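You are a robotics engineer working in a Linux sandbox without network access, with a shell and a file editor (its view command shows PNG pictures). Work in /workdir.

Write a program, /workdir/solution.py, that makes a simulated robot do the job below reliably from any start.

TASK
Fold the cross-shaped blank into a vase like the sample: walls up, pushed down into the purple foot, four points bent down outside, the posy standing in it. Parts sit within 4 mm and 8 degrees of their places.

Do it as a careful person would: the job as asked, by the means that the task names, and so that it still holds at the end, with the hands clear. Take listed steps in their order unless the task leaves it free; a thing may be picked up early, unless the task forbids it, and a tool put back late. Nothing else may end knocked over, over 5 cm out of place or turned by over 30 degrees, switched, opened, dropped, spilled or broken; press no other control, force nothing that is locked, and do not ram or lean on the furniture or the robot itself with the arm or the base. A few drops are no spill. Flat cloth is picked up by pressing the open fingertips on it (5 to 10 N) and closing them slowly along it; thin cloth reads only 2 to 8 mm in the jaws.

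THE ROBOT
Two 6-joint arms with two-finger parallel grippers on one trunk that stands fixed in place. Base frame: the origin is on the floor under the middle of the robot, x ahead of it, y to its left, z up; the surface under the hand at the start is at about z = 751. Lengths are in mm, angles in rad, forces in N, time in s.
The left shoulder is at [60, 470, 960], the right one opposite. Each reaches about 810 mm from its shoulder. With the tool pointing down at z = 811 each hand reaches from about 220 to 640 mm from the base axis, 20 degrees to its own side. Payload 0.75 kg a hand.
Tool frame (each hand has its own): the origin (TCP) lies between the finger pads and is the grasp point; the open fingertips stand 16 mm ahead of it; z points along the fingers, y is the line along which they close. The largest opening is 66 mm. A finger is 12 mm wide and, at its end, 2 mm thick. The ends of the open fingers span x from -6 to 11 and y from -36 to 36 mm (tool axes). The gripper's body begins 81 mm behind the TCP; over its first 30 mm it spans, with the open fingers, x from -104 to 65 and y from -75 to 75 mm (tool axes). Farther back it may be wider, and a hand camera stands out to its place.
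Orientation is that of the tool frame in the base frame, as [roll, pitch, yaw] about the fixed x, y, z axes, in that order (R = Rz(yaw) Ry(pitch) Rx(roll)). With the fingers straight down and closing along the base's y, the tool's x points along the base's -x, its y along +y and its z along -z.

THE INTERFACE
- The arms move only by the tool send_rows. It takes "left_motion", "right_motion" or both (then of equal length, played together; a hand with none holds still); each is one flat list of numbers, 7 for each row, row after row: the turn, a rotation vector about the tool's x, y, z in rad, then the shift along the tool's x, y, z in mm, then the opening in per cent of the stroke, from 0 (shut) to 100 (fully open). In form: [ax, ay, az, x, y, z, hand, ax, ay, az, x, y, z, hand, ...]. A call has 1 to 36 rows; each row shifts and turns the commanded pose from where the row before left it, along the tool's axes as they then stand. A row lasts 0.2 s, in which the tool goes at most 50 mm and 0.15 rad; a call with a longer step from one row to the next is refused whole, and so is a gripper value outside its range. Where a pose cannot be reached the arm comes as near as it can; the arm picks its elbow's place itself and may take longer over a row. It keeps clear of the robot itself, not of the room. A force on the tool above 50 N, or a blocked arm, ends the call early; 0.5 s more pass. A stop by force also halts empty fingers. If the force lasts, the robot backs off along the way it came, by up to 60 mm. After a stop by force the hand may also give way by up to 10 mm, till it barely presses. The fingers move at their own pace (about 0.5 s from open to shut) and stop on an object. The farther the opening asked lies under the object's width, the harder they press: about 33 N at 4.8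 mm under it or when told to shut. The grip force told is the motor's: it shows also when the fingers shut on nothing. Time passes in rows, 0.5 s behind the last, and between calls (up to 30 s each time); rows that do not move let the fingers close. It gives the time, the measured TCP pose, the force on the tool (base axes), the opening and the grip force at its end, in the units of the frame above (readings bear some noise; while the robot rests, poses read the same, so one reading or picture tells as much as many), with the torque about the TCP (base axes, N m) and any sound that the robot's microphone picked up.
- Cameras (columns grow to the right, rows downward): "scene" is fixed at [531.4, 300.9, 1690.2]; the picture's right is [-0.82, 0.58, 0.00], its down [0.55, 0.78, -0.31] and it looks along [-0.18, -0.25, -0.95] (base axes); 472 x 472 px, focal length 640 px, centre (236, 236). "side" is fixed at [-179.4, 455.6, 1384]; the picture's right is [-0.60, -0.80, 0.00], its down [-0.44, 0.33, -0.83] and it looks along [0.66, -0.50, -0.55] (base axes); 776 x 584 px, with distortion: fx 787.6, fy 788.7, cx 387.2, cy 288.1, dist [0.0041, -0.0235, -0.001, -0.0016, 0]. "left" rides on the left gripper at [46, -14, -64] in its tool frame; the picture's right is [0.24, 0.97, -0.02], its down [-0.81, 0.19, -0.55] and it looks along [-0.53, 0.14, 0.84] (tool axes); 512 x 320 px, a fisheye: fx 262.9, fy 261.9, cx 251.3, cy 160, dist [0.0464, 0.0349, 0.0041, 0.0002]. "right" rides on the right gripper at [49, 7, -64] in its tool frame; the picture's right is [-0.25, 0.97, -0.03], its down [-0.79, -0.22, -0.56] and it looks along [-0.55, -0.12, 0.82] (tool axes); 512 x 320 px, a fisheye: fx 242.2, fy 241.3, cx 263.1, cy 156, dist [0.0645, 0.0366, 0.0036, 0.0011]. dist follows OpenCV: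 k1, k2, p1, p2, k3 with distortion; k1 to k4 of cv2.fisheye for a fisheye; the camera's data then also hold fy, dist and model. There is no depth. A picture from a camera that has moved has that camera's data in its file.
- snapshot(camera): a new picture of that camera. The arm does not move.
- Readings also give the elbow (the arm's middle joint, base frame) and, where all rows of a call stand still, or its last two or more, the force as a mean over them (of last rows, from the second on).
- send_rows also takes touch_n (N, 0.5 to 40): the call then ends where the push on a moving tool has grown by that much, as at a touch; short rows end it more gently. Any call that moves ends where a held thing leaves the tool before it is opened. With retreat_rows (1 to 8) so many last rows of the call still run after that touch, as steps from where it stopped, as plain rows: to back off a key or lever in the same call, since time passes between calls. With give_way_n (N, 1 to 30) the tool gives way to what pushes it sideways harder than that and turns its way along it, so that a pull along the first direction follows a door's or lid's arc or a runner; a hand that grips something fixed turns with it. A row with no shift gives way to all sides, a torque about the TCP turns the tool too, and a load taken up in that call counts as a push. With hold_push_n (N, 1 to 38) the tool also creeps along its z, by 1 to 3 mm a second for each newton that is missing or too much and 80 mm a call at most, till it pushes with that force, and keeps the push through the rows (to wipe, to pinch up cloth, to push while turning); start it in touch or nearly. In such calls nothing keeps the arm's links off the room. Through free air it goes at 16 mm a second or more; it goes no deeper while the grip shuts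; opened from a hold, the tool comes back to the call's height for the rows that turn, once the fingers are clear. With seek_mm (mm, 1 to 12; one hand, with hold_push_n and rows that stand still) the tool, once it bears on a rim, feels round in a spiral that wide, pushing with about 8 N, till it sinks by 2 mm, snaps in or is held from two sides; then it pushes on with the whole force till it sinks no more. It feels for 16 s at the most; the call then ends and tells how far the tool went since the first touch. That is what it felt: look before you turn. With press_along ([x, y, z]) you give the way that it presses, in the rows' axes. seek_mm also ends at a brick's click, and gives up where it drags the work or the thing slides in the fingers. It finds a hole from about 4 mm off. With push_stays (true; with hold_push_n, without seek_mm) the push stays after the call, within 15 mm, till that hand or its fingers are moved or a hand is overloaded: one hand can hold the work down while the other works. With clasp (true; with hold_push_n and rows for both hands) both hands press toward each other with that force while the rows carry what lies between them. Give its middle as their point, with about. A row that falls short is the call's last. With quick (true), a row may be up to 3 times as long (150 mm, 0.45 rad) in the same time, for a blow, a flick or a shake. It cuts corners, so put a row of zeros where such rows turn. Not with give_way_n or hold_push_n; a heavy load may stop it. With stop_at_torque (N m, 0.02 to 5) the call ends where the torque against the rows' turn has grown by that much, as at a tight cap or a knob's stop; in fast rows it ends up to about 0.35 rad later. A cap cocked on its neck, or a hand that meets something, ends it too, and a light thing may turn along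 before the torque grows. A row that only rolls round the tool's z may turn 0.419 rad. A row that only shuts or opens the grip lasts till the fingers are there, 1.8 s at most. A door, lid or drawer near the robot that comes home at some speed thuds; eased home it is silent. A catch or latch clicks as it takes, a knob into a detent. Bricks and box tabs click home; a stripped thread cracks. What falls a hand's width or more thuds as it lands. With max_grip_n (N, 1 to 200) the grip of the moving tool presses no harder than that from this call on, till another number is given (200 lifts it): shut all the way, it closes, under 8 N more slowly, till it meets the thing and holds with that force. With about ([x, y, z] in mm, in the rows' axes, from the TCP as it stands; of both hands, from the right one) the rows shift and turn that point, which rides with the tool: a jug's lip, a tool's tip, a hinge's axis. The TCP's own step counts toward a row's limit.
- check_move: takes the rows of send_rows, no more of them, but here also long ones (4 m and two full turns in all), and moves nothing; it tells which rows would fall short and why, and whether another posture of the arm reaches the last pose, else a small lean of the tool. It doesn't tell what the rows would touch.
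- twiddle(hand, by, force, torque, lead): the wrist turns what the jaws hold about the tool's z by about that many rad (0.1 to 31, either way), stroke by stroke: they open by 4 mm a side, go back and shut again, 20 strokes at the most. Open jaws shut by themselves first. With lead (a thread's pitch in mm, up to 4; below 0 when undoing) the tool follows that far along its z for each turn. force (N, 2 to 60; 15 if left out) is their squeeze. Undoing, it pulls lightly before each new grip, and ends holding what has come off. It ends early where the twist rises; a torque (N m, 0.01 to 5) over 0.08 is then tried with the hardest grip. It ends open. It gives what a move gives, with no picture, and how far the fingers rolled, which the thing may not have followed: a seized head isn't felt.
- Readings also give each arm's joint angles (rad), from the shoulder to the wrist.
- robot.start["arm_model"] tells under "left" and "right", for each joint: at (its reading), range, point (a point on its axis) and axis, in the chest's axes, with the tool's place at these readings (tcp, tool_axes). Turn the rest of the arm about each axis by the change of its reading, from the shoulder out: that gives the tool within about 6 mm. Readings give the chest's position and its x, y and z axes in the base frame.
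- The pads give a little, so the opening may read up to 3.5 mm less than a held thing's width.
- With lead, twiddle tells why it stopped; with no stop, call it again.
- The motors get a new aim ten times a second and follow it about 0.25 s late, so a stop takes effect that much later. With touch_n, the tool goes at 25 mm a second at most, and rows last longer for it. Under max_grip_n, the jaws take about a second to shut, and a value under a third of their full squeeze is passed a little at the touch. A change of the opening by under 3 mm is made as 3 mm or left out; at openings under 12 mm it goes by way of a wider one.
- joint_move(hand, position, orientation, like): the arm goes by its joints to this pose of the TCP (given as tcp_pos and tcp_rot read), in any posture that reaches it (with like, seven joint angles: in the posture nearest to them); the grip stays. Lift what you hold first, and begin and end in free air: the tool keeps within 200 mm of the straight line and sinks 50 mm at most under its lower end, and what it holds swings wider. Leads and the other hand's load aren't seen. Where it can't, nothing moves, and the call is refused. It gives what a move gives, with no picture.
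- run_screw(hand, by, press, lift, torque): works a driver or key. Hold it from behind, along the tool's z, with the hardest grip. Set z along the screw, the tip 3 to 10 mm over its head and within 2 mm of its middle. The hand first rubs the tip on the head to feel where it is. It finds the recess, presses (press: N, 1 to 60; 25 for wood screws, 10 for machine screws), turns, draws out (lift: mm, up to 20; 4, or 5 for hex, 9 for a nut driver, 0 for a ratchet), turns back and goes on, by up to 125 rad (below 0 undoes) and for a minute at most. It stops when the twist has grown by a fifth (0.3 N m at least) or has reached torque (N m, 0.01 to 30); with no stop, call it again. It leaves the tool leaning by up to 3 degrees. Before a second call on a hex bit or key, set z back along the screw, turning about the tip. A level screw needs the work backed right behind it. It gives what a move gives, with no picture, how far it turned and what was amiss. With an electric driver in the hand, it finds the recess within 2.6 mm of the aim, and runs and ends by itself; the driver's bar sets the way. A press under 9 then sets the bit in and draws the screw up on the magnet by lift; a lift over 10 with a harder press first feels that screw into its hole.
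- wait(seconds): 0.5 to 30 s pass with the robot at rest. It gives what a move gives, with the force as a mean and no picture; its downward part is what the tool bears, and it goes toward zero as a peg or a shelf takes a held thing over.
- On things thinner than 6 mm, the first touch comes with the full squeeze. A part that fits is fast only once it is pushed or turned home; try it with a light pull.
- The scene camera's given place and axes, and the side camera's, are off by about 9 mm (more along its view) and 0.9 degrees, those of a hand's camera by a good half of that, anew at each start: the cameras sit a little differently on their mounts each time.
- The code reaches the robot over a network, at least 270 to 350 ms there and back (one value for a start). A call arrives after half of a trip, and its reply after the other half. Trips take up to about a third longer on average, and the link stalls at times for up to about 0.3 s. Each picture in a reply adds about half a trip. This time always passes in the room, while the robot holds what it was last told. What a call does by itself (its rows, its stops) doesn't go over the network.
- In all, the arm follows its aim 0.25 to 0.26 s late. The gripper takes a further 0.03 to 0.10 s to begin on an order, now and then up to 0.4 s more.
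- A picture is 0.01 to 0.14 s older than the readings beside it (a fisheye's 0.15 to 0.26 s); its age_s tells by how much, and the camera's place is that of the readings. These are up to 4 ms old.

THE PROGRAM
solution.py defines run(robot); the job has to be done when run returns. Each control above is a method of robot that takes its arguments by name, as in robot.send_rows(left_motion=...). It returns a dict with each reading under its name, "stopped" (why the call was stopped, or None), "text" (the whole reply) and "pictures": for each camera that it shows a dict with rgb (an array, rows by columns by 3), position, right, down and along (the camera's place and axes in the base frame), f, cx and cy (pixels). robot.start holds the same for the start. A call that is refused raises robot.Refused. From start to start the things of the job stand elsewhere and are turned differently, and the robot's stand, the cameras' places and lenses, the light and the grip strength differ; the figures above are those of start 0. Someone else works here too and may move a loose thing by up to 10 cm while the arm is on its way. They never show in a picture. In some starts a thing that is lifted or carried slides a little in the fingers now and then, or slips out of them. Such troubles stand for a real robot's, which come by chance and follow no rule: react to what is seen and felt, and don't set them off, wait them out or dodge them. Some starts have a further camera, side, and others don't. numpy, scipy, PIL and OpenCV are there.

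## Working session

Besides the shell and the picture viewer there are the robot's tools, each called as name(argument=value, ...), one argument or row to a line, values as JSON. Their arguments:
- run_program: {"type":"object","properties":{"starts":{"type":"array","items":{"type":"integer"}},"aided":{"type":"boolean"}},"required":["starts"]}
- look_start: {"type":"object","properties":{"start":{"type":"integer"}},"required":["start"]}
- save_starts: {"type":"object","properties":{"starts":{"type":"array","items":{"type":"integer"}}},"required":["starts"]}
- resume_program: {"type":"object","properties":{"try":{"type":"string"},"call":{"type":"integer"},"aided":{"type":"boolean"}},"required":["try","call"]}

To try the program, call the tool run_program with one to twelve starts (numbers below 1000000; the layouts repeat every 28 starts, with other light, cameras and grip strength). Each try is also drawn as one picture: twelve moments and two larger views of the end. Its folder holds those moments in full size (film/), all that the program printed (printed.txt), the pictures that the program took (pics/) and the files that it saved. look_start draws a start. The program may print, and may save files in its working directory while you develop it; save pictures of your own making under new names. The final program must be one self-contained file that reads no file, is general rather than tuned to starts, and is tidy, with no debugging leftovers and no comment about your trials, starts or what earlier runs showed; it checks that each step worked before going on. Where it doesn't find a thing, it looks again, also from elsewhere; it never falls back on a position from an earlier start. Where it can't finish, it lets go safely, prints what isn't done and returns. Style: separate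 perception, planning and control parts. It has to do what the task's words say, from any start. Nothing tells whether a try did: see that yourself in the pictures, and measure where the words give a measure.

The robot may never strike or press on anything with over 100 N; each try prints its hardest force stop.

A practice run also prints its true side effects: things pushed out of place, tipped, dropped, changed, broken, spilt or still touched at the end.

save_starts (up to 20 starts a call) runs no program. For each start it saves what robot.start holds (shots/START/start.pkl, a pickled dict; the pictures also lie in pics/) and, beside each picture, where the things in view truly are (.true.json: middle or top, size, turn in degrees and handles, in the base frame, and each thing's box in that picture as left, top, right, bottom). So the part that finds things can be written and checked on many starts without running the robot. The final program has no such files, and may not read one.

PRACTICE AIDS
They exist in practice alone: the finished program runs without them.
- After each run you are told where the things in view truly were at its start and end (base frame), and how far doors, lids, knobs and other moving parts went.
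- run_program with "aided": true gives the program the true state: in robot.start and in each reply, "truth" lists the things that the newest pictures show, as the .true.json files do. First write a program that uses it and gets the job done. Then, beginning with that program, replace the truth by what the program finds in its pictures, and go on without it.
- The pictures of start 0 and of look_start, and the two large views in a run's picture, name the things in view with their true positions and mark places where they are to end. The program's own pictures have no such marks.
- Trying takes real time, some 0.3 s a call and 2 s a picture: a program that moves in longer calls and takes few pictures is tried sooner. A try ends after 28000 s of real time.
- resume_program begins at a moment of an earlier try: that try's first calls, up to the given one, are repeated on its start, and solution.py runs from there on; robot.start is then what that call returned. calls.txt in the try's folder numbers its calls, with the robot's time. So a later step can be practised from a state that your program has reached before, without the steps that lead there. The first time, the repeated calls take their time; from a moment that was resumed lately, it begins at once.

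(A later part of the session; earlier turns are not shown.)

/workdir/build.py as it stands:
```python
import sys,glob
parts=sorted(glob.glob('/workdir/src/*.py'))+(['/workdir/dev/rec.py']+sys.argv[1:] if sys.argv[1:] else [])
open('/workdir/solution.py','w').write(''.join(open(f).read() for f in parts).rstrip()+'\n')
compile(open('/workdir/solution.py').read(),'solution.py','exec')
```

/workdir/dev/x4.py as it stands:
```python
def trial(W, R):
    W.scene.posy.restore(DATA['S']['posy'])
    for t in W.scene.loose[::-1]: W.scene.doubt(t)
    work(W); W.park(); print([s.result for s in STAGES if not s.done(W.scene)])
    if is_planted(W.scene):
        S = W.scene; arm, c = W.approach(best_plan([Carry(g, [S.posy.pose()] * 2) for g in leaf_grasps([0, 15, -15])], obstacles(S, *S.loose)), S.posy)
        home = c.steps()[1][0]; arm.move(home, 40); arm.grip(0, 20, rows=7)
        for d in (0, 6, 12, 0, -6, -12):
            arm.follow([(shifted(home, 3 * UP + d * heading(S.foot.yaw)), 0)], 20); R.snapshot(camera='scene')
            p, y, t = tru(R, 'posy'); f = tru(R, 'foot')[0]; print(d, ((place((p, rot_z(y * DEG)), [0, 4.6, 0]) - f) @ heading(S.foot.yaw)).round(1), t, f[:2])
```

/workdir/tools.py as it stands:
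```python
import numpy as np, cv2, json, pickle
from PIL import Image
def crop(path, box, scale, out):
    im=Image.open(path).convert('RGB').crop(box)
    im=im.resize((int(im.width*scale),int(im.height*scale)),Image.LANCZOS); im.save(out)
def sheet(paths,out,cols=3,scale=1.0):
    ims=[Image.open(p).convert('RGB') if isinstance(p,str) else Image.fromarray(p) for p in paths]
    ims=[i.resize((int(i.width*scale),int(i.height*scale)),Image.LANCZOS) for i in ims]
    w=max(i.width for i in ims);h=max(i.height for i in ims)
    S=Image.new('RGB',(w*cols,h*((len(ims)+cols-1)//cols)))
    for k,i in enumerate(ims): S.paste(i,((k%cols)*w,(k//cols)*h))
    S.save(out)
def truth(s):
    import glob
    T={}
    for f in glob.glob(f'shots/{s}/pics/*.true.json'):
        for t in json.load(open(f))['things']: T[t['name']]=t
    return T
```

```bash
cd /workdir && cat src/40_control.py src/35_find.py dev/full.py dev/rec.py; python mkres.py 028_start55 282 dev/x4.py; wc solution.py
```

```text
# ======================================================================================
# Control
# ======================================================================================

class Arm:
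    """One arm. It takes true tool poses and makes up for reading errors and joint friction."""

    FRICTION = np.array([0.33, 0.58, 0.55, 0.15, 0.13, 0.3]) * DEG
    MAX_ROWS = 36

    def __init__(self, rig, side):
        self.rig, self.side = rig, side
        start = rig.robot.start
        self.command = read_pose(start, side)
        picture = start["pictures"].get(side) or rig.picture(side)
        self.camera = HandCamera(side, compose(invert(self.command), told_pose(picture)))
        self.opening = min(self.gap, FULL_GAP)
        # How far each joint's command must lead its reading to move it down (0) or up (1).
        self.lead = np.array([-self.FRICTION, self.FRICTION])
        self.give = np.zeros(6)

    @property
    def gap(self):
        return self.rig.reading[self.side + "_finger_gap"]

    def readings(self):
        coarse = np.delete(self.rig.reading[self.side + "_joint angles"], 2) * JOINT_SIGNS[self.side]
        if abs(coarse[4]) < 0.1:
            return coarse
        return joint_angles(self.side, read_pose(self.rig.reading, self.side), coarse)

    def joints(self):
        return self.readings() + self.camera.joint_error.value

    def pose(self):
        return tool_pose(self.side, self.joints())

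    def posture(self, pose, near=None):
        """The joint angles that bring the tool to a pose, or as near as it reaches."""
        return joint_angles(self.side, within_reach(self.side, pose), self.joints() if near is None else near)

    def strain(self):
        """Each joint's command less its reading."""
        readings = self.readings()
        return joint_angles(self.side, self.command, readings) - readings

    def send(self, commands, openings, **options):
        """Play motor poses as rows."""
        rows = []
        for command, opening in zip(commands, openings):
            shift, rot = compose(invert(self.command), command)
            pieces = int(max(length(shift) / 48, length(turn_vector(rot)) / 0.145)) + 1
            for left in range(pieces, 0, -1):
                step = blend(self.command, command, 1 / left)
                shift, rot = compose(invert(self.command), step)
                rows.append([*turn_vector(rot), *shift, np.clip(100 * opening / FULL_GAP, 0, 100)])
                self.command = step
            self.command, self.opening = command, opening
        for first in range(0, len(rows), self.MAX_ROWS):
            motion = [float(x) for row in rows[first:first + self.MAX_ROWS] for x in row]
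            reply = self.rig.call("send_rows", **{self.side + "_motion": motion}, **options)
            if reply["stopped"] or "out of reach" in reply["text"]:
                self.command = read_pose(reply, self.side)
                raise Setback(f"the {self.side} arm stopped: {reply['stopped'] or 'out of reach'}")

    def drive(self, postures, openings=None, learn=False, push=0.0):
        """Go through true postures, one to a row, with each command leading by the friction."""
        before = self.readings()
        wanted = np.array(postures) - self.camera.joint_error.value
        lead, turning_point = np.clip(self.strain() - self.give, *self.lead), before.copy()
        self.give = joint_give(self.side, postures[-1], -push * UP)
        way, run = np.zeros(6, int), np.zeros(6)
        commands = []
        for q in wanted:
            step = np.where(np.abs(q - turning_point) > 0.04 * DEG, q - turning_point, 0)
            moving = step != 0
            run = np.where(step * run < 0, step, run + step)
            way[moving], turning_point[moving] = step[moving] > 0, q[moving]
            lead[moving] = self.lead[way, np.arange(6)][moving]
            if not commands:
                commands.append(tool_pose(self.side, before + lead + self.give))
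            commands.append(tool_pose(self.side, turning_point + lead + self.give))
        openings = [self.opening] * len(wanted) if openings is None else list(openings)
        self.send(commands, [self.opening] + openings)
        if learn:
            short = np.clip(turning_point - self.readings(), -0.5 * DEG, 0.5 * DEG) * (run != 0)
            self.lead += 0.4 * short
            self.lead[way, np.arange(6)] += 0.45 * short
            band = np.clip((self.lead[1] - self.lead[0]) / 2, 0.4 * self.FRICTION, 1.8 * self.FRICTION)
            self.lead = self.lead.mean(0) + np.array([-band, band])

    def follow(self, steps, speed=60.0, learn=False):
        """Move straight through (pose, opening) steps, at `speed` mm a second, easing into the last."""
        poses, openings = zip(*in_between([(self.pose(), self.opening), *steps], 0.2 * speed))
        postures = [self.joints()]
        for pose in poses[1:]:
            postures.append(self.posture(pose, postures[-1]))
            if joint_room(postures[-1]) < -0.16 or pose_distance(tool_pose(self.side, postures[-1]), pose) > 10:
                raise Setback(f"the way of the {self.side} arm leads out of its reach")
        self.drive(eased(postures), eased(openings), learn)

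    def settle(self, pose, tolerance=0.8):
        """Correct the tool in free air until it is at the pose; as the joints stick and slip, ask ever less."""
        for slack in tolerance + 0.2 * np.arange(8):
            if pose_distance(self.pose(), pose, 60) < slack:
                break
            self.drive([self.posture(blend(self.pose(), pose, 0.6))], learn=True)

    def move(self, pose, speed=60.0, tolerance=0.8):
        self.follow([(pose, self.opening)], speed, learn=True)
        self.settle(pose, tolerance)

    def sink(self, pose, limit):
        """Go down toward a pose in short steps, pushing harder (up to `limit` N) where it is held up."""
        push = 0.0
        for _ in range(60):
            height = self.pose()[0][2]
            if height < pose[0][2] + 0.5 or push > limit:
                break
            lower = shifted(pose, max(height - 2 - pose[0][2], 0) * UP)
            self.drive([self.posture(lower)], push=push)
            gone = height - self.pose()[0][2]
            push = push + 2.5 if gone < 1 else max(push - 1.5 * (gone > 3.5), 0)

    def back_off(self, distance):
        """Draw the tool back along its fingers, as well as the reach allows."""
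        start, path = self.pose(), [self.joints()]
        for way in np.arange(10, distance + 1, 10):
            path.append(self.posture(backed(start, way), path[-1]))
        self.drive(eased(path))

    def swing(self, *postures, pace=1.0):
        """Move by the joints through free air."""
        path = [self.joints()]
        for goal in postures:
            for q in [*wrist_crossing(path[-1], goal), goal]:
                shift = length(tool_pose(self.side, q)[0] - tool_pose(self.side, path[-1])[0])
                rows = int(max(shift / 35, np.abs(q - path[-1]).max() / 0.13) / pace) + 1
                path += list(np.linspace(path[-1], q, rows + 1)[1:])
        self.drive(eased(path))

    def grip(self, opening, force=None, rows=3):
        options = {} if force is None else {"max_grip_n": force}
        self.send([self.command] * rows, [opening] * rows, **options)

    def look(self):
        view = View(self.camera, self.rig.picture(self.side), self.readings(), self.gap)
        FINGERS.mask(view)
        return view


def wrist_crossing(a, b):
    """Waypoints that keep the rolling joints still while the wrist passes through straight."""
    if a[4] * b[4] >= 0:
        return []
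    straight, band = a[4] / (a[4] - b[4]), 0.2 / abs(a[4] - b[4])
    ends = [a + np.clip(straight + side * band, 0, 1) * (b - a) for side in (-1, 1)]
    for q in ends:
        q[3::2] = (a + straight * (b - a))[3::2]
    return ends


def eased(path):
    """A path without its first point, and with its last step spread over three rows."""
    last = path[-1] - path[-2]
    return list(path[1:-1]) + [path[-1] - share * last for share in (0.4, 0.1, 0.0)]


class Rig:
    """The robot with its arms and cameras."""

    def __init__(self, robot):
        self.robot, self.reading = robot, robot.start
        self.arms = {side: Arm(self, side) for side in SIDES}
        self.cameras = [FixedCamera(name) for name in ("scene", "side")
                        if name == "scene" or name in robot.start["pictures"]]

    def call(self, control, **arguments):
        try:
            self.reading = getattr(self.robot, control)(**arguments)
        except self.robot.Refused as refusal:
            raise Setback(f"{control} was refused: {refusal}") from refusal
        return self.reading

    def picture(self, name):
        return self.robot.snapshot(camera=name)["pictures"][name]

    def overviews(self):
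        """New views from the cameras in the room, with the arms marked in them."""
        views = [View(camera, self.picture(camera.name)) for camera in self.cameras]
        for view, arm in itertools.product(views, self.arms.values()):
            view.hide(place(arm.pose(), hand_points(arm.gap)), 13)
            view.hide(link_points(arm.side, arm.joints()), 27)
        return views


# ======================================================================================
# Perception: finding the things
# ======================================================================================

TABLE_HEIGHT = 751.0


def spot_board(view):
    """The board's rough pose from one view, or None."""
    cell, height = 5.0, TABLE_HEIGHT + Board.THICKNESS
    xs, ys, steps = np.arange(120, 820, cell), np.arange(-640, 640, cell), np.arange(-69, 70) * cell
    area = grid(xs, ys, [height]).reshape(len(xs), len(ys), 3)
    plan = sample((view.maps["board"] - view.maps["table"]) * view.clear, view.project(area), 0)
    matches = []
    for yaw in np.arange(-90, 90, 2.5) * DEG:
        beyond = -Board((np.zeros(3), rot_z(yaw))).margin(grid(steps, steps, [0])).reshape(len(steps), -1)
        inside, around = (beyond < 0) & (beyond > -35), (beyond > 0) & (beyond < 25)
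        scores = cv2.filter2D(plan, -1, inside / inside.sum() - around / around.sum())
        matches.append((scores.max(), area.reshape(-1, 3)[scores.argmax()], rot_z(yaw)))
    score, *pose = max(matches, key=lambda match: match[0])
    return Board(pose) if score > 0.6 else None


def probes(thing, views):
    """For each view and each of a thing's colours: the view, its evidence, and the points of that colour."""
    return [(view, view.evidence(colour), points) for colour, points in thing.spots() for view in views]


def likeness(probed, positions, rot):
    """How well the views show a thing's colours if it is turned by `rot` and put at each position."""
    return np.mean([sample(evidence, view.project(positions[:, None] + points @ rot.T), 0).mean(1)
                    for view, evidence, points in probed], axis=0)


def likely_poses(thing, views, floor, stances, sweep, count=1):
    """The best few distinct poses of a thing on one of the `floor` points, turned within `sweep`."""
    whole, found = probes(thing, views), []
    core = [(view, evidence, points[:1]) for view, evidence, points in whole[:len(views)]]
    for (stance, height), yaw in itertools.product(stances, np.arange(-sweep / 2, sweep / 2, 7.5 * DEG)):
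        rot, positions = rot_z(yaw) @ stance, floor + height * UP
        positions = positions[np.argsort(-likeness(core, positions, rot))[:thing.SHORTLIST]]
        scores = likeness(whole, positions, rot)
        found += [(scores[i], positions[i], rot) for i in np.argsort(-scores)[:30]]
    poses = []
    for _, position, rot in sorted(found, key=lambda entry: -entry[0]):
        if all(length(position - p) > 25 or rot[:, 2] @ r[:, 2] < 0.8 for p, r in poses):
            poses.append((position, rot))
        if len(poses) == count:
            break
    return poses


class Fitting:
    """The result of fitting a thing's outline to views, beginning at a guessed pose."""

    def __init__(self, thing, views, guess, hinges=()):
        self.thing = thing
        before = [unknown.value.copy() for unknown in thing.unknowns]
        thing.put(guess)
        free = thing.unknowns + [view.play for view in views]
        for unknown in free:
            unknown.value[:] = unknown.prior
        pairs = [(view, thing) for view in views]
        if len(hinges):
            fit(pairs, [thing.where], (10, 5))
            for hinge in hinges:
                self.scan(views, hinge)
        outlines = fit(pairs, free)
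        self.values = [unknown.value.copy() for unknown in thing.unknowns]
        self.support = support(outlines)
        position, rot = self.pose = thing.pose()
        self.score = self.support * likeness(probes(thing, views), position[None], rot)[0]
        thing.restore(before)

    def scan(self, views, hinge):
        """Set a hinge of the card to the angle at which the most edges are found."""
        def edges_found(angle):
            self.thing.bend(hinge, angle)
            return merit([Outline(view, self.thing, 4) for view in views], 4)

        self.thing.bend(hinge, max(np.arange(0, 100 if hinge < 4 else 130, 4 if hinge < 4 else 9) * DEG,
                                   key=edges_found))


class Scene:
    """What is known of the things on the table."""

    def __init__(self, board, card):
        self.board, self.card, self.stand = board, card, card.position
        self.foot, self.posy, self.sample = Foot(), Posy(), Sample()
        self.loose = (self.foot, self.card, self.posy)
        # Things that must be measured again, each with those of its hinges that may have moved.
        self.doubtful = {}

    @classmethod
    def begun_from(cls, view):
        """The board and the flat blank on its stand as one view shows them, or None."""
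        board, card = spot_board(view), Card()
        if not board:
            return None
        tops = board.world(grid(np.arange(-90, 91, 6), np.arange(-276, 277, 6), [Board.STAND_HEIGHT]))
        fitting = Fitting(card, [view], *likely_poses(card, [view], tops, card.stances(), QUARTER))
        card.put(fitting.pose)
        return cls(board, card) if fitting.support > 0.5 else None

    def floor(self, points):
        """Points dropped onto the board or the table."""
        heights = self.board.position[2] - Board.THICKNESS * (self.board.margin(points) < -12)
        return np.concatenate([points[..., :2], heights[..., None]], -1)

    @staticmethod
    def unmoved(thing, views):
        """Whether views show a thing where it is thought to be, or too little of that place to tell."""
        spans = [np.clip(6 * view.lens.focal[0] // length(view.pose()[0] - thing.position), 4, 14) for view in views]
        outlines = [Outline(view, thing, span) for view, span in zip(views, spans)]
        return sum(o.matches(0.8 * o.span) - 0.6 * len(o.expected) for o in outlines) > -8

    def track(self, thing, views, hinges):
        """Fittings of a thing that is about where it is thought to be."""
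        position, rot = thing.pose()
        nearby = position + grid(np.arange(-20, 21, 5), np.arange(-20, 21, 5), [0])
        guesses = [(position, rot)] + likely_poses(thing, views, nearby, [(rot, 0)], thing.PERIOD)
        return [Fitting(thing, views, guess, hinges) for guess in guesses]

    def search(self, thing, views, hinges):
        """Fittings of a thing that may rest anywhere on the board or round it."""
        floor = self.floor(self.board.world(grid(np.arange(-200, 321, 8), np.arange(-440, 441, 8), [0])))
        if thing is not self.sample:
            floor = floor[length(floor - self.sample.position) > 65]
        if thing is self.card:
            for top in (self.stand, self.foot.position + 25 * UP):
                floor[length((floor - top)[:, :2]) < 35, 2] = top[2]
        guesses = likely_poses(thing, views, floor, thing.stances(), 2 * np.pi, 3)
        return [Fitting(thing, views, guess, hinges) for guess in guesses]

    def locate(self, thing, views, anywhere=True):
        """Bring a thing's pose up to date, with what stands in it; tells whether the views show it."""
        hinges = self.doubtful.get(thing, ())
        fittings = self.track(thing, views, hinges) if thing.position.any() else []
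        if anywhere and not any(fitting.support > 0.6 for fitting in fittings):
            fittings += self.search(thing, views, hinges)
        best = max(fittings, key=lambda fitting: fitting.score)
        self.last = best
        if best.support < 0.45:
            return False
        self.move(thing, best.pose)
        thing.restore(best.values)
        return True

    def load(self, thing):
        """A thing with all that is carried along with it."""
        return self.together(thing) if thing is self.foot else [thing]

    def move(self, thing, pose):
        """Take a pose as the best guess for a thing; its load goes along."""
        change = compose(pose, invert(thing.pose()))
        for part in self.load(thing):
            part.put(compose(change, part.pose()))

    def height_in_foot(self, thing):
        return thing.position[2] - self.foot.position[2]

    def in_foot(self, thing):
        x, y, z = unplace(self.foot.pose(), thing.position)
        return bool(thing.position.any()) and np.hypot(x, y) < 15 and z < Foot.HEIGHT + 8

    def together(self, thing):
        """The things that form one piece with a thing, the foot first."""
        piece = [other for other in self.loose if self.in_foot(other)]
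        return piece if thing in piece else [thing]

    def doubt(self, thing, hinges=()):
        self.doubtful[thing] = sorted({*self.doubtful.get(thing, ()), *hinges})


# ======================================================================================
# Perception: calibration
# ======================================================================================

def seat_camera(view):
    """Find how a hand's camera sits on its mount from where a view shows the fingers."""
    eye, rot = view.camera.mount()
    samples = FINGERS.rim(view, 3)
    samples = samples[samples[:, 0, 2] > -20]
    at, inward = samples[:, 0], inward_as_seen(samples, eye)
    best = np.zeros(3)
    for step, count, margin in ((2.0, 9, 1.5), (0.6, 3, 0.7)):
        shifts = np.arange(-count, count + 1) * step
        tries = best + grid(shifts, shifts, shifts)
        inner, outer = (view.lens.pixels((at + offset * inward - eye) @ rot - tries[:, None])
                        for offset in (margin, -margin))
        best = tries[(sample(view.maps["black"], inner, 0) - sample(view.maps["black"], outer, 0)).sum(1).argmax()]
    view.camera.error.value[:3] += best
    fit([(view, FINGERS)], [view.camera.error], (5, 3))
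    FINGERS.mask(view)


def aim_roughly(view, scene, reach):
    """Turn a view by up to `reach` until the board and the blank lie where it shows them."""
    spots = scene.board.world(grid(np.arange(-130, 131, 20), np.arange(-320, 321, 20), [0]))
    on_board = scene.board.margin(spots) > 0
    contrast = view.maps["board"] - view.maps["table"]
    signs = [(spots[on_board], contrast * (1 - view.coloured)), (spots[~on_board], -contrast),
             (scene.card.world(scene.card.spots()[0][1]), 3 * view.evidence("card"))]
    best = np.zeros(3)
    for step, count in ((reach / 7, 7), (reach / 18, 2)):
        tilts = np.arange(-count, count + 1) * step
        tries = best + grid(tilts, tilts, np.array([-2.5, 0, 2.5]) * step)
        turns = np.array([turn(vector) for vector in tries])
        scores = sum(sample(image * view.clear, view.lens.pixels(unplace(view.pose(), points) @ turns), 0).sum(1)
                     for points, image in signs)
        best = tries[scores.argmax()]
    view.play.value[3:] += best


class Calibration:
    """Fits the errors of cameras and joint readings together with the things' poses."""

    def __init__(self, scene):
        self.scene, self.views, self.outlines = scene, [], []
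        self.things = [scene.board, scene.card]

    def count(self, camera):
        return sum(view.camera is camera for view in self.views)

    def pairs(self, views):
        return [(view, shape) for view in views for shape in self.things + [FINGERS] * (view.gap is not None)]

    def unknowns(self, views):
        return [thing.where for thing in self.things] + list(dict.fromkeys(u for v in views for u in v.unknowns))

    def add(self, views):
        for view in views:
            self.add_view(view)
            self.scene.stand = self.scene.card.position

    def add_view(self, view):
        """Take in a view, unless the board and the blank cannot be made out in it."""
        free = self.unknowns(self.views + [view])
        before = [unknown.value.copy() for unknown in free]
        first = self.count(view.camera) == 0
        if first and view.gap is not None:
            seat_camera(view)
        aim_roughly(view, self.scene, (3 if view.gap is None else 10 if first else 6) * DEG)
        outlines = fit(self.pairs([view]), free, (12, 6, 3), self.outlines)
        self.last = support(outlines[:2])
        if support(outlines[:2]) > 0.4:
            self.views.append(view)
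            self.outlines += outlines
        else:
            for unknown, value in zip(free, before):
                unknown.value[:] = value

    def refine(self, things):
        """Fit all views anew, with further things in them."""
        self.things += things
        self.outlines = fit(self.pairs(self.views), self.unknowns(self.views), (4, 3))
        self.scene.stand = self.scene.card.position


job_run = _job_run
NAMES = {'blank': 'blossom vase blank', 'foot': 'purple vase foot', 'posy': 'paper posy', 'sample': 'sample vase', 'board': 'folding board'}
def against_truth(thing, T):
    t = T.get(NAMES[thing.NAME]); o = f'{thing.NAME} {thing.position.round(1).tolist()} y{thing.yaw / DEG:.0f} t{thing.lean / DEG:.1f}'
    if thing.NAME == 'blank': o += f' b{(thing.bends.value / DEG).round().astype(int).tolist()}'
    if t:
        c = thing.world({'posy': [0, -4.6, 86], 'blank': [0, 0, 0], 'board': [0, 0, 11]}.get(thing.NAME, [0, 0, t['size'][2] / 2]))
        o += f" ERR {(c - t['centre']).round(1).tolist()} y{wrap(thing.yaw - t['yaw'] * DEG, thing.PERIOD if thing.NAME != 'board' else QUARTER) / DEG:.0f} T{t['tilt']}"
        if thing.NAME == 'blank':
            k = round((thing.yaw - t['yaw'] * DEG) / QUARTER); W = np.roll(['right', 'back', 'left', 'front'], -k)
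            o += ' B' + str([round(s * T.get(f'blossom vase blank {w} {p}', {'now': 999})['now']) for p, s in (('wall', 1), ('point', -1)) for w in W])
    return o
def spy(cls, name, after, before=None):
    old = getattr(cls, name); static = isinstance(cls.__dict__[name], staticmethod)
    def new(*a, **k):
        if before: before(*a, **k)
        r = old(*a, **k); after(r, *a, **k); return r
    setattr(cls, name, staticmethod(new) if static else new)
def experiment(R):
    import builtins
    R.fits = []
    def state(s): return {t.NAME: [u.value.copy() for u in t.unknowns] for t in (s.board, s.card, s.foot, s.posy, s.sample)} | {'stand': s.stand}
    spy(View, '__init__', lambda r, v, *a, **k: setattr(v, 'call', len(R.log) - 1))
    spy(Scene, 'locate', lambda r, s, th, views, *a, **k: R.note(f'#{len(R.fits) - 1}', 'loc' if r else 'LOST', f'{s.last.support:.2f}', against_truth(th, R.truth)),
        lambda s, th, views, *a, **k: R.fits.append((state(s), th.NAME, [v.call for v in views], a, k)))
    spy(Scene, 'unmoved', lambda r, th, views: r or R.note('MOVED', against_truth(th, R.truth)))
    spy(Calibration, 'add_view', lambda r, c, v: c.last > .7 or R.note('calview', v.camera.name, round(c.last, 2)))
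    def cal(r, w):
        R.note('CAL', {s: (np.round(a.camera.joint_error.value, 5).tolist(), np.round(a.camera.error.value, 5).tolist()) for s, a in w.rig.arms.items()} | {c.name: np.round(c.error.value, 5).tolist() for c in w.rig.cameras})
        for t in (w.scene.board, w.scene.card, w.scene.foot, w.scene.posy): R.note('cal', against_truth(t, R.truth))
    spy(Worker, 'survey', cal)
    spy(Worker, 'approach', lambda r, *a, **k: R.note('AT', r[0].side, type(r[1]).__name__, (r[0].joints() / DEG).round().astype(int).tolist()))
    spy(Arm, 'grip', lambda r, a, o, *x, **k: o or R.note('shut', a.gap, a.rig.reading[a.side + '_grip_force']))
    spy(Arm, 'sink', lambda r, a, p, *x, **k: R.note('sunk', (a.pose()[0] - p[0]).round(1).tolist()))
    spy(Fold, 'refit', lambda r, f, *a: R.note('refit', place(f.hold, FINGERTIP)[:2].round().tolist(), round((bearing(-f.hold[1][:, 2]) - f.skew) / DEG)))
    old = Setback.__init__
    Setback.__init__ = lambda s, m: (old(s, m), R.note('SETBACK', m))[0]
    t0 = time.process_time()
    try: job_run(R)
    finally:
        pickle.dump(R.fits, open('fits.pkl', 'wb')); R.note('cpu', round(time.process_time() - t0))
        if R.truth: R.snapshot(camera='scene'); R.state('END', 'side' if 'side' in R.start['pictures'] else None)


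# ---------------- development harness
import pickle, time, traceback
_job_run = globals().get("run")
np.set_printoptions(precision=1, suppress=True, linewidth=200)
class Rec:
    def __init__(s, robot):
        s.r = robot; s.start = robot.start; s.Refused = robot.Refused; s.log = [('start', {}, dict(robot.start))]
        s.truth = {}; s.take(robot.start); s.notes = []
    def take(s, rep):
        t = rep.get('truth') or []
        for x in (t['things'] if isinstance(t, dict) else t): s.truth[x['name']] = x
    def __getattr__(s, n):
        def f(**kw):
            rep = getattr(s.r, n)(**kw); s.log.append((n, kw, dict(rep))); s.take(rep); return rep
        return f
    def note(s, *a):
        s.notes.append(f'[{len(s.log)-1}] ' + ' '.join(str(x) for x in a))
    def save(s):
        pickle.dump(s.log, open('log.pkl', 'wb')); open('notes.txt', 'w').write('\n'.join(s.notes) + '\n')
    def state(s, tag='', cam='side'):
        if cam: s.snapshot(camera=cam)
        T = s.truth; o = tag
        for n in ('blossom vase blank', 'purple vase foot', 'paper posy'):
            t = T[n]; o += f" | {n[-5:]} {[int(x) for x in t['centre']]} y{t['yaw']:.0f} t{t['tilt']}"
        for k in ('wall', 'point'):
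            o += f' | {k} ' + ' '.join(f"{T[f'blossom vase blank {w} {k}']['now']:.1f}" for w in ('front', 'right', 'back', 'left'))
        s.note(o)
def run(robot):
    global REC
    REC = Rec(robot)
    try: experiment(REC)
    except Exception: REC.note(traceback.format_exc()); print(traceback.format_exc()[-600:])
    finally: REC.save()
  2340  12503 108643 solution.py
```

resume_program(
  try="028_start55",
  call=282,
  aided=true,
)

```text
start 55: the program ran to its end; ended at 1065 s after 154 calls; force stops 0; side effects: posy is still touched; picture: runs/030_start55/film.png
truly, at the start (base frame, mm): purple vase foot middle [320.0, -67.0, 780.0], turned 4.0 degrees; blossom vase blank middle [381.0, 153.0, 792.0], turned 66.0 degrees; paper posy middle [603.0, -28.0, 782.0], turned 70.0 degrees; sample vase middle [406.0, -244.0, 859.0], turned -95.0 degrees; blossom vase blank back wall middle [323.0, 178.0, 792.0], turned to -0.1 degrees (shut 90.0, open 0.0); blossom vase blank back point middle [280.0, 198.0, 792.0], turned to -0.0 degrees (shut -122.0, open 0.0); folding board middle [374.0, 5.0, 772.0], turned -95.0 degrees; blossom vase blank left wall middle [355.0, 95.0, 792.0], turned to -0.2 degrees (shut 90.0, open 0.0); blossom vase blank left point middle [335.0, 51.0, 792.0], turned to -0.0 degrees (shut -122.0, open 0.0); blossom vase blank right wall middle [407.0, 210.0, 792.0], turned to -0.1 degrees (shut 90.0, open 0.0); blossom vase blank front wall middle [438.0, 127.0, 792.0], turned to -0.1 degrees (shut 90.0, open 0.0); blossom vase blank right point middle [426.0, 254.0, 792.0], turned to -0.0 degrees (shut -122.0, open 0.0); lilac blossom paper middle [617.0, -166.0, 755.0], its own corners [[662.0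, -95.0, 754.0], [645.0, -244.0, 754.0], [644.0, -244.0, 754.0], [662.0, -95.0, 754.0]], 51% lying open; blossom vase blank front point middle [482.0, 107.0, 792.0], turned to -0.0 degrees (shut -122.0, open 0.0); crumpled green paper ball middle [558.0, 110.0, 767.0], turned -80.0 degrees; red paper vase middle [675.0, -12.0, 776.0], turned -97.0 degrees
truly, at the end (base frame, mm): purple vase foot middle [336.0, -67.0, 780.0], turned 0.0 degrees; blossom vase blank middle [335.0, -67.0, 766.0], turned 0.0 degrees; paper posy middle [332.0, -66.0, 857.0], turned -87.0 degrees; blossom vase blank front point middle [335.0, -105.0, 837.0], turned to -107.4 degrees (shut -122.0, open 0.0); blossom vase blank right point middle [375.0, -67.0, 837.0], turned to -107.5 degrees (shut -122.0, open 0.0); blossom vase blank left point middle [297.0, -66.0, 837.0], turned to -107.3 degrees (shut -122.0, open 0.0); blossom vase blank back point middle [336.0, -27.0, 837.0], turned to -107.3 degrees (shut -122.0, open 0.0); blossom vase blank front wall middle [335.0, -93.0, 803.0], turned to 89.0 degrees (shut 90.0, open 0.0); blossom vase blank right wall middle [363.0, -67.0, 803.0], turned to 87.7 degrees (shut 90.0, open 0.0); blossom vase blank left wall middle [309.0, -67.0, 803.0], turned to 89.6 degrees (shut 90.0, open 0.0); blossom vase blank back wall middle [335.0, -40.0, 803.0], turned to 88.2 degrees (shut 90.0, open 0.0); folding board middle [374.0, 5.0, 772.0], turned -95.0 degrees; sample vase middle [406.0, -244.0, 859.0], turned -95.0 degrees; crumpled green paper ball middle [558.0, 110.0, 767.0], turned -80.0 degrees; lilac blossom paper middle [617.0, -166.0, 755.0], its own corners [[662.0, -95.0, 754.0], [645.0, -244.0, 754.0], [644.0, -244.0, 754.0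], [662.0, -95.0, 754.0]], 51% lying open; cotton swab middle [670.0, -15.0, 797.0], turned -37.0 degrees
truly, parts that move: blossom vase blank back wall turns from 90 (shut) to 0 (open) degrees: -0.1 at the start, -1.2 to 105.8 on the way, 88.2 at the end; blossom vase blank back point turns from -122 (shut) to 0 (open) degrees: -0 at the start, -178 to -0 on the way, -107.3 at the end; blossom vase blank left wall turns from 90 (shut) to 0 (open) degrees: -0.2 at the start, -0.6 to 104.4 on the way, 89.6 at the end; blossom vase blank left point turns from -122 (shut) to 0 (open) degrees: -0 at the start, -178 to -0 on the way, -107.3 at the end; blossom vase blank right wall turns from 90 (shut) to 0 (open) degrees: -0.1 at the start, -0.8 to 105.6 on the way, 87.7 at the end; blossom vase blank front wall turns from 90 (shut) to 0 (open) degrees: -0.1 at the start, -1 to 105 on the way, 89 at the end; blossom vase blank right point turns from -122 (shut) to 0 (open) degrees: -0 at the start, -178 to 0.2 on the way, -107.5 at the end; blossom vase blank front point turns from -122 (shut) to 0 (open) degrees: -0 at the start, -178 to -0 on the way, -107.4 at the end
[]
0 0.4 1 [326. -66.]
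6 4.3 0 [324. -66.]
12 4.3 0 [319. -67.]
0 0.3 0 [325. -67.]
-6 0.3 0 [329. -66.]
-12 -0.7 0 [336. -67.]
```

```bash
cd /workdir && cat runs/030_start55/notes.txt | cut -c1-200 | grep -v CAL
```

```text
[9] #0 loc 0.80 posy [522.8, -0.4, 776.7] y21 t84.1 ERR [4.2, 11.5, 1.4] y-49 T84
[15] #1 loc 0.85 foot [328.5, -61.7, 761.3] y-177 t1.6 ERR [3.5, 5.8, -0.2] y2 T0
[15] #2 loc 0.93 blank [328.4, -62.0, 767.3] y-88 t0.7 b[88, 87, 87, 89, 105, 107, 106, 105] ERR [4.4, 6.0, 1.3] y1 T0 B[89, 88, 88, 90, 108, 108, 107, 107]
[26] AT right Carry [44, 49, 67, -19, 25, 75]
[31] shut 19.5 19.1
[36] #3 loc 0.92 posy [430.0, -93.6, 910.6] y119 t84.8 ERR [1.1, 6.3, 2.3] y-52 T85
[56] #4 loc 0.86 posy [430.8, -92.0, 785.5] y120 t84.0 ERR [0.9, 6.9, 2.3] y-50 T84
[63] AT left Carry [-28, 44, 77, 129, -68, 71]
[70] shut 4.0 20.9
[75] #5 loc 0.90 posy [357.1, 13.0, 861.1] y-119 t0.7 ERR [3.0, 5.0, 0.0] y2 T1
[93] #6 loc 0.82 posy [356.6, 13.6, 761.4] y-120 t0.4 ERR [3.0, 4.7, 0.3] y2 T0
[103] AT right Carry [58, 30, 64, 0, 70, -2]
[108] shut 4.2 17.3
[112] #7 loc 0.73 posy [327.2, -60.2, 863.1] y-88 t0.9 ERR [5.4, 4.3, 2.1] y1 T0
[132] #8 loc 0.99 foot [329.1, -61.0, 762.4] y-177 t1.3 ERR [3.7, 5.1, 0.8] y2 T0
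[132] #9 loc 0.87 blank [329.2, -61.8, 766.9] y-88 t0.8 b[88, 87, 87, 89, 106, 107, 104, 106] ERR [4.2, 5.2, 0.9] y1 T0 B[89, 88, 88, 90, 107, 108, 107, 107]
[132] #10 loc 0.86 posy [330.4, -59.7, 767.1] y-86 t0.2 ERR [5.5, 4.8, 0.1] y2 T0
[137] AT right Carry [56, 27, 68, 0, 85, 142]
[140] shut 4.0 19.9
[152] cpu 18
[154] END | blank [335, -67, 766] y0 t0 |  foot [336, -67, 780] y0 t0 |  posy [332, -66, 857] y-87 t0 | wall 89.0 87.7 88.2 89.6 | point -107.4 -107.5 -107.3 -107.3
```

View /workdir/runs/030_start55/film.png

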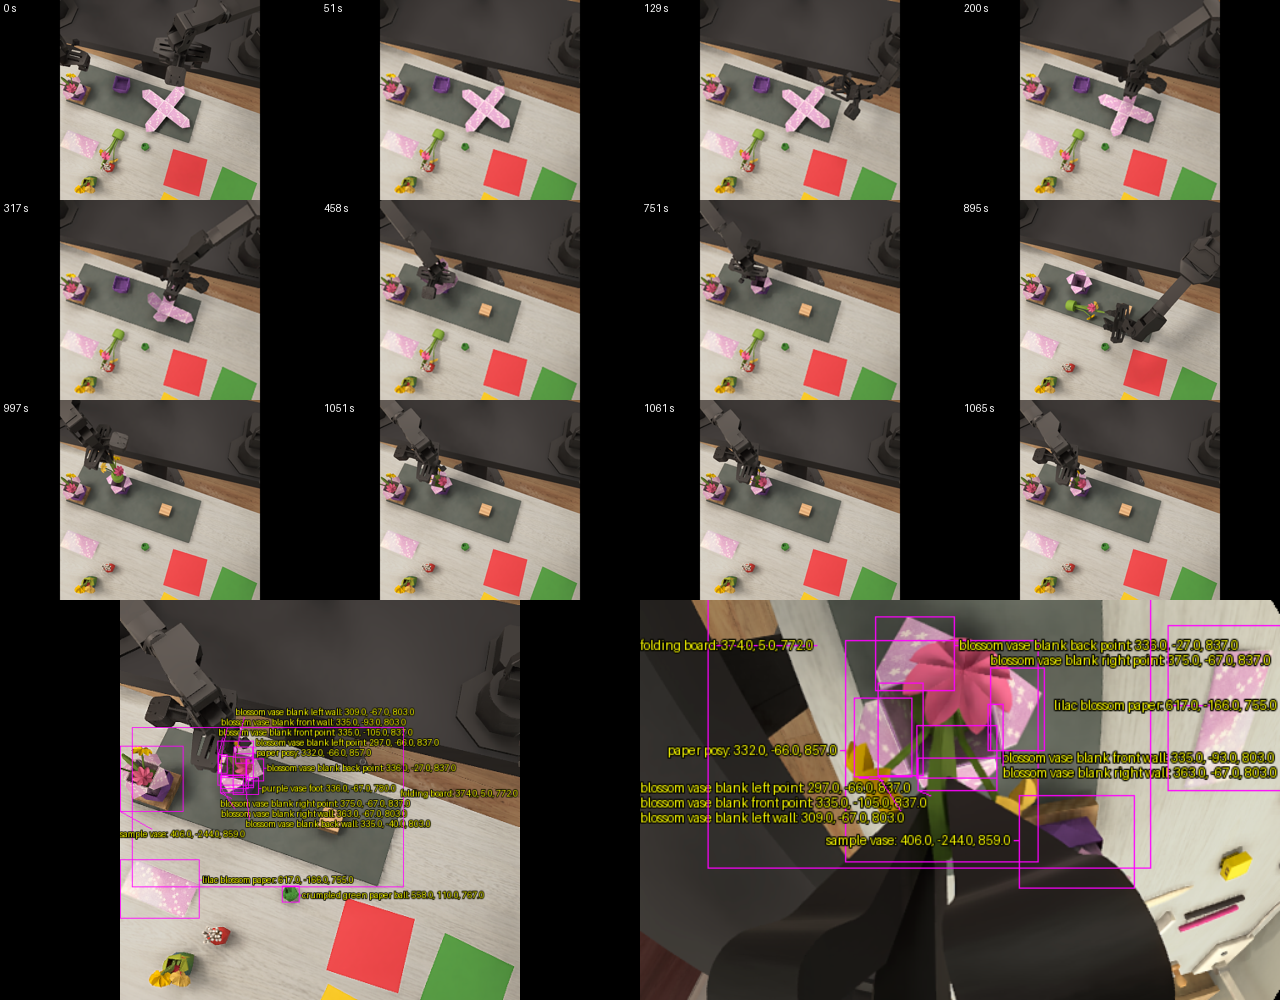

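```bash
cd /workdir && cat par.sh && python build.py dev/full.py && (time timeout 570 bash par.sh sim.py) 2>&1 | cut -c1-150 | tail -40
```

```text
export OMP_NUM_THREADS=1 OPENBLAS_NUM_THREADS=1; (python $1 0 1 2 3 4 5 6 7 8 9 10 11 12 13 > /tmp/a.txt 2>&1 & python $1 14 15 16 45 18 19 20 21 22 23 24 25 26 27 > /tmp/b.txt 2>&1; wait); cat /tmp/a.txt /tmp/b.txt
0: p134r f40r L L L L b215l [165,193,526]r r r r r p165r  7s
1: L L L L f199r b125l [165,288,506]l l l l l p165r  9s
2: Lsm Ls Ls Ls f332l p172r b120l [296,510,445]l l l l l p296l  8s
3: p72r f31r L L L L b189l [165,217,527]r r r r r p165r  8s
4: L L L L p49r f35r b197l [165,209,526]r r r r r p165r  8s
5: p31r f76r L L L L b196l [165,201,529]r r r r r p165r  9s
6: L L L L p60r b183l [171,221,506]r r r r r p171r  9s
7: Ls Ls Ls L p17r b223l [182,183,487]r r r r r p182r  8s
8: L L L L f135r p36r b128l [171,283,526]l l l l l p171r  9s
9: L L L L p90r f95r b205l [165,196,531]r r r r r p165r  9s
10: Lsm Lm Lm Ls f64r b134l [166,281,525]r r r r r p166r  9s
11: p239r Ls Ls Ls L b195l [163,232,447]r r r r r p163r  8s
12: L L L L f110r b154l [166,246,530]r r r r r p166r  8s
13: L L L L f179r b144l [169,283,527]l r r r r p169r  8s
14: L L L L p65r f37r b220l [165,177,527]r r r r r p165r  8s
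15: L L L L p57r f44r b190l [165,207,528]r r r r r p165r  8s
16: p169r f29r Lm Lm Lm Lm b188l [165,217,433]r r r r r p165r  9s
45: L L L L f167r b167l [168,250,528]r r r r r p168r  7s
18: p24r f62r L L L L b189l [166,209,528]r r r r r p166r  8s
19: L L L L p84r f123r b189l [165,222,525]r r r r r p165r  8s
20: f62l L L L L b189l [160,217,504]l l l l l p160l  7s
21: f136r p190l L L L L b188l [155,246,482]r r r r r p155r  8s
22: L L L L f71r b248l [166,198,531]r r r r r p166r  8s
23: L L L L f90r b134l [166,267,530]l l l l l p166r  9s
24: p52r f13r Ls L L L b187l [167,219,509]r r r r r p167r  8s
25: L L L L f111r b170l [154,267,531]r p30r r r r r p168r  9s
26: L L L L f136r b173l [151,260,530]r l l l l p151r  9s
27: L L L L b228l [178,195,480]r r r r r posy!! posy!! posy!! posy!! FAIL!! 20s

real	2m10.143s
user	4m4.769s
sys	0m1.363s
```

```bash
cd /workdir && cat sim.py s7.py; cat lib.py | cut -c1-220
```

```text
from lib import *
from tools import truth
def true_scene(s):
    T=truth(s);S=Scene.__new__(Scene);b=T['folding board']
    S.board=Board((np.array([*b['centre'][:2],b['foot_top_z'][0]+8]),rot_z(wrap((b['yaw']+90)*DEG,np.pi))))
    S.card,S.foot,S.posy,S.sample=Card(),Foot(),Posy(),Sample()
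    z=S.board.position[2]
    t=T['blossom vase blank'];S.card.put((np.array([*t['centre'][:2],z+30.5]),rot_z(t['yaw']*DEG)));S.stand=S.card.position
    t=T['purple vase foot'];S.foot.put((np.array([*t['centre'][:2],z]),rot_z(t['yaw']*DEG)))
    t=T['paper posy'];S.posy.put((place((np.array([*t['centre'][:2],z]),rot_z(t['yaw']*DEG)),[0,4.6,0]),rot_z(t['yaw']*DEG)))
    S.sample.put((S.board.world([51,-245,0]),S.board.pose()[1]))
    S.loose=(S.foot,S.card,S.posy);S.doubtful={}
    if s==27:
        vs=list(views_of('021_start27').values())[14:];S.posy=Posy();S.locate(S.posy,vs);S.loose=(S.foot,S.card,S.posy)
    return S
def dry(S,o):
    t0=time.time();o=[o]
    class W:
        scene=S
        def carry(s,P,th,into=None):
            if not P: raise Setback(th.NAME)
            g=P.motion.path[-1];o.append(f'{th.NAME[0]}{length(g[0]-th.position):.0f}{P.side[0]}');S.move(th,g)
    tried=[]
    while stage:=next_stage(S,tried):
        tried.append(stage)
        try:
            if stage.action is raise_wall:
                P=plan_fold(S,flat_walls(S))
                if not P: W().carry(plan_return_to_stand(S,flat_walls(S)),S.card);S.card.put((S.stand,rot_z(S.card.yaw)));continue
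                m=P.motion;o.append(f'{P.side[0].upper()}{"s"*bool(m.skew)}{"m"*bool(m.yaws[1]!=m.yaws[0])}');S.card.put(m.result);S.card.bend(m.wall,58*DEG)
            elif stage.action is push_down:
                P=plan_press(S);o.append(f'[{apart(S.foot.position,S.posy.position):.0f},{apart(S.foot.position,S.sample.position):.0f},{apart(S.foot.position,nearer_shoulder(S.foot.position)):.0f}]'+(P.side[0] if P else 'PRESS!!'));S.card.put((S.foot.position+4*UP,rot_z(S.foot.yaw)));S.card.bend([0,1,2,3],87*DEG)
            elif stage.action is bend_point:
                P=plan_bend(S,upright_points(S));o.append(P.side[0]+'*'*int(P.motion.cost>0) if P else 'BEND!!');S.card.bend(4+(P.motion.wall if P else upright_points(S)[0]),108*DEG)
            else: stage.action(W())
        except Setback as e: o.append(f'{str(e)[:7]}!!');tried+=[stage]*2
    print(*o,'' if is_planted(S) else 'FAIL!!',f'{time.time()-t0:.0f}s',flush=True)
if __name__=='__main__':
  for s in map(int,sys.argv[1:]): dry(true_scene(s),f'{s}:')
from lib import *
S=scene_at('028_start55',283);S.card.bend(range(4,8),107*DEG)
for k in range(3):
    t=time.time();P=plan_righting(S) if S.posy.lies else plan_planting(S)
    if not P: print('none');break
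    g=P.motion.path[-1];print(P.side,round(P.cost,2),P.motion.grasp.cost/DEG,g[0],g[1][:,2],P.motion.path[1][0][2],time.time()-t);S.move(S.posy,g)
import glob,pickle,sys,time,json
for f in sorted(glob.glob('/workdir/src/*.py')): exec(compile(open(f).read(),f,'exec'))
from PIL import Image
np.set_printoptions(precision=2,suppress=True,linewidth=200)
def draw(view,outlines=(),k=2,pts=None,box=None,gamma=1):
    im=cv2.resize((255*(view.rgb/255)**gamma).astype(np.uint8),None,fx=k,fy=k,interpolation=cv2.INTER_CUBIC)
    cs,_=cv2.findContours(cv2.resize((view.clear<.5).astype(np.uint8),None,fx=k,fy=k),cv2.RETR_LIST,cv2.CHAIN_APPROX_NONE);cv2.drawContours(im,cs,-1,(0,90,200),1)
    def dot(u,c): cv2.circle(im,(int((u[0]+.5)*k),int((u[1]+.5)*k)),1,c,-1)
    for o in outlines:
        if o.view is not view: continue
        for u in o.shape.pixels(view,o.expected): dot(u,(255,0,0))
        for u,m in zip(o.pixels,o.misfit()): dot(u,(0,255,0) if abs(m)<1.2 else (255,200,0))
    if pts is not None:
        for u in np.clip(view.project(pts),-999,2000): dot(u,(0,255,255))
    if box: im=im[int(box[1]*k):int(box[3]*k),int(box[0]*k):int(box[2]*k)]
    return im
def tile(ims,out,cols=3):
    h=max(i.shape[0] for i in ims);w=max(i.shape[1] for i in ims)
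    S=np.zeros((h*((len(ims)+cols-1)//cols),w*min(cols,len(ims)),3),np.uint8)
    for k,i in enumerate(ims): S[k//cols*h:k//cols*h+i.shape[0],k%cols*w:k%cols*w+i.shape[1]]=i
    Image.fromarray(S).save(out)
import re
def load(run):
    run=sorted(glob.glob(f'/workdir/runs/{run}*'))[0];return pickle.load(open(run+'/log.pkl','rb')),run
def views_of(run,which=None,cal=None):
    """calibrated hand views of a run: {call: view}, each with .truth"""
    d,path=load(run);txt=open((load(cal)[1] if cal else path)+'/notes.txt').read();C=eval(re.findall(r'CAL (.*)',txt)[-1])
    cams={};st=(load(cal)[0] if cal else d)[0][2];T={};V={};last=d[0][2]
    for s in SIDES:
        cams[s]=HandCamera(s,compose(invert(read_pose(st,s)),told_pose(st['pictures'][s])))
        cams[s].joint_error.value[:],cams[s].error.value[:]=C[s]
    for s in ('scene','side'):
        cams[s]=FixedCamera(s)
        if s in C: cams[s].error.value[:]=C[s]
    for i,(n,k,r) in enumerate(d):
        T={**T,**{t['name']:t for t in (r.get('truth') or [])}}
        if 'left_joint angles' in r: last=r
        if n=='snapshot' and (which is None or i in which):
            s=k['camera'];p=r['pictures'][s]
            if s in SIDES:
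                v=View(cams[s],p,np.delete(last[s+'_joint angles'],2)*JOINT_SIGNS[s],last[s+'_finger_gap']);FINGERS.mask(v)
            else: v=View(cams[s],p)
            v.truth=T;v.raw=p['rgb'];V[i]=v
    return V
def around(v,im,c,half,k):
    u=(v.project(np.array(c,float))*k).astype(int);h=int(half*k)
    u=np.clip(u,0,im.shape[1::-1]);return np.ascontiguousarray(np.pad(im,((h,h),(h,h),(0,0)))[u[1]:u[1]+2*h,u[0]:u[0]+2*h])
def why(motions,H,top=6,name=lambda m:''):
    import collections;R=[]
    for m in motions:
        for side in SIDES:
            poses,gaps=zip(*in_between(m.steps(),35))
            for first in both_postures(side,poses[0]):
                path=[first]
                for p in poses: path.append(joint_angles(side,p,path[-1]))
                Q=np.array(path[1:]);room=np.minimum(Q-JOINT_MIN,JOINT_MAX-Q);room[:,4]=np.minimum(room[:,4],Q[:,4]*np.sign(first[4])-.2)
                i,j=np.unravel_index(room.argmin(),room.shape);R.append([room.min(),side,m,Q,gaps,f'j{j+1}={Q[i,j]/DEG:.0f}@{i}/{len(Q)}'])
    R.sort(key=lambda r:-r[0]);print(sum(r[0]>0 for r in R),'reachable')
    for r in R[:top]:
        c=Space(r[1],H).clearances(list(r[3]),r[4]);print(f'{r[0]:.2f}',r[1],r[5],f'obs{c.argmin()}={c.min():.0f}',name(r[2]))
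def scene_at(run,call):
    d,p=load(run);F=[f for f in pickle.load(open(p+'/fits.pkl','rb')) if max(f[2])>call][0][0]
    S=Scene(Board(),Card());S.stand=F['stand']
    for t in (S.board,S.card,S.foot,S.posy,S.sample): t.restore(F[t.NAME])
    return S
```

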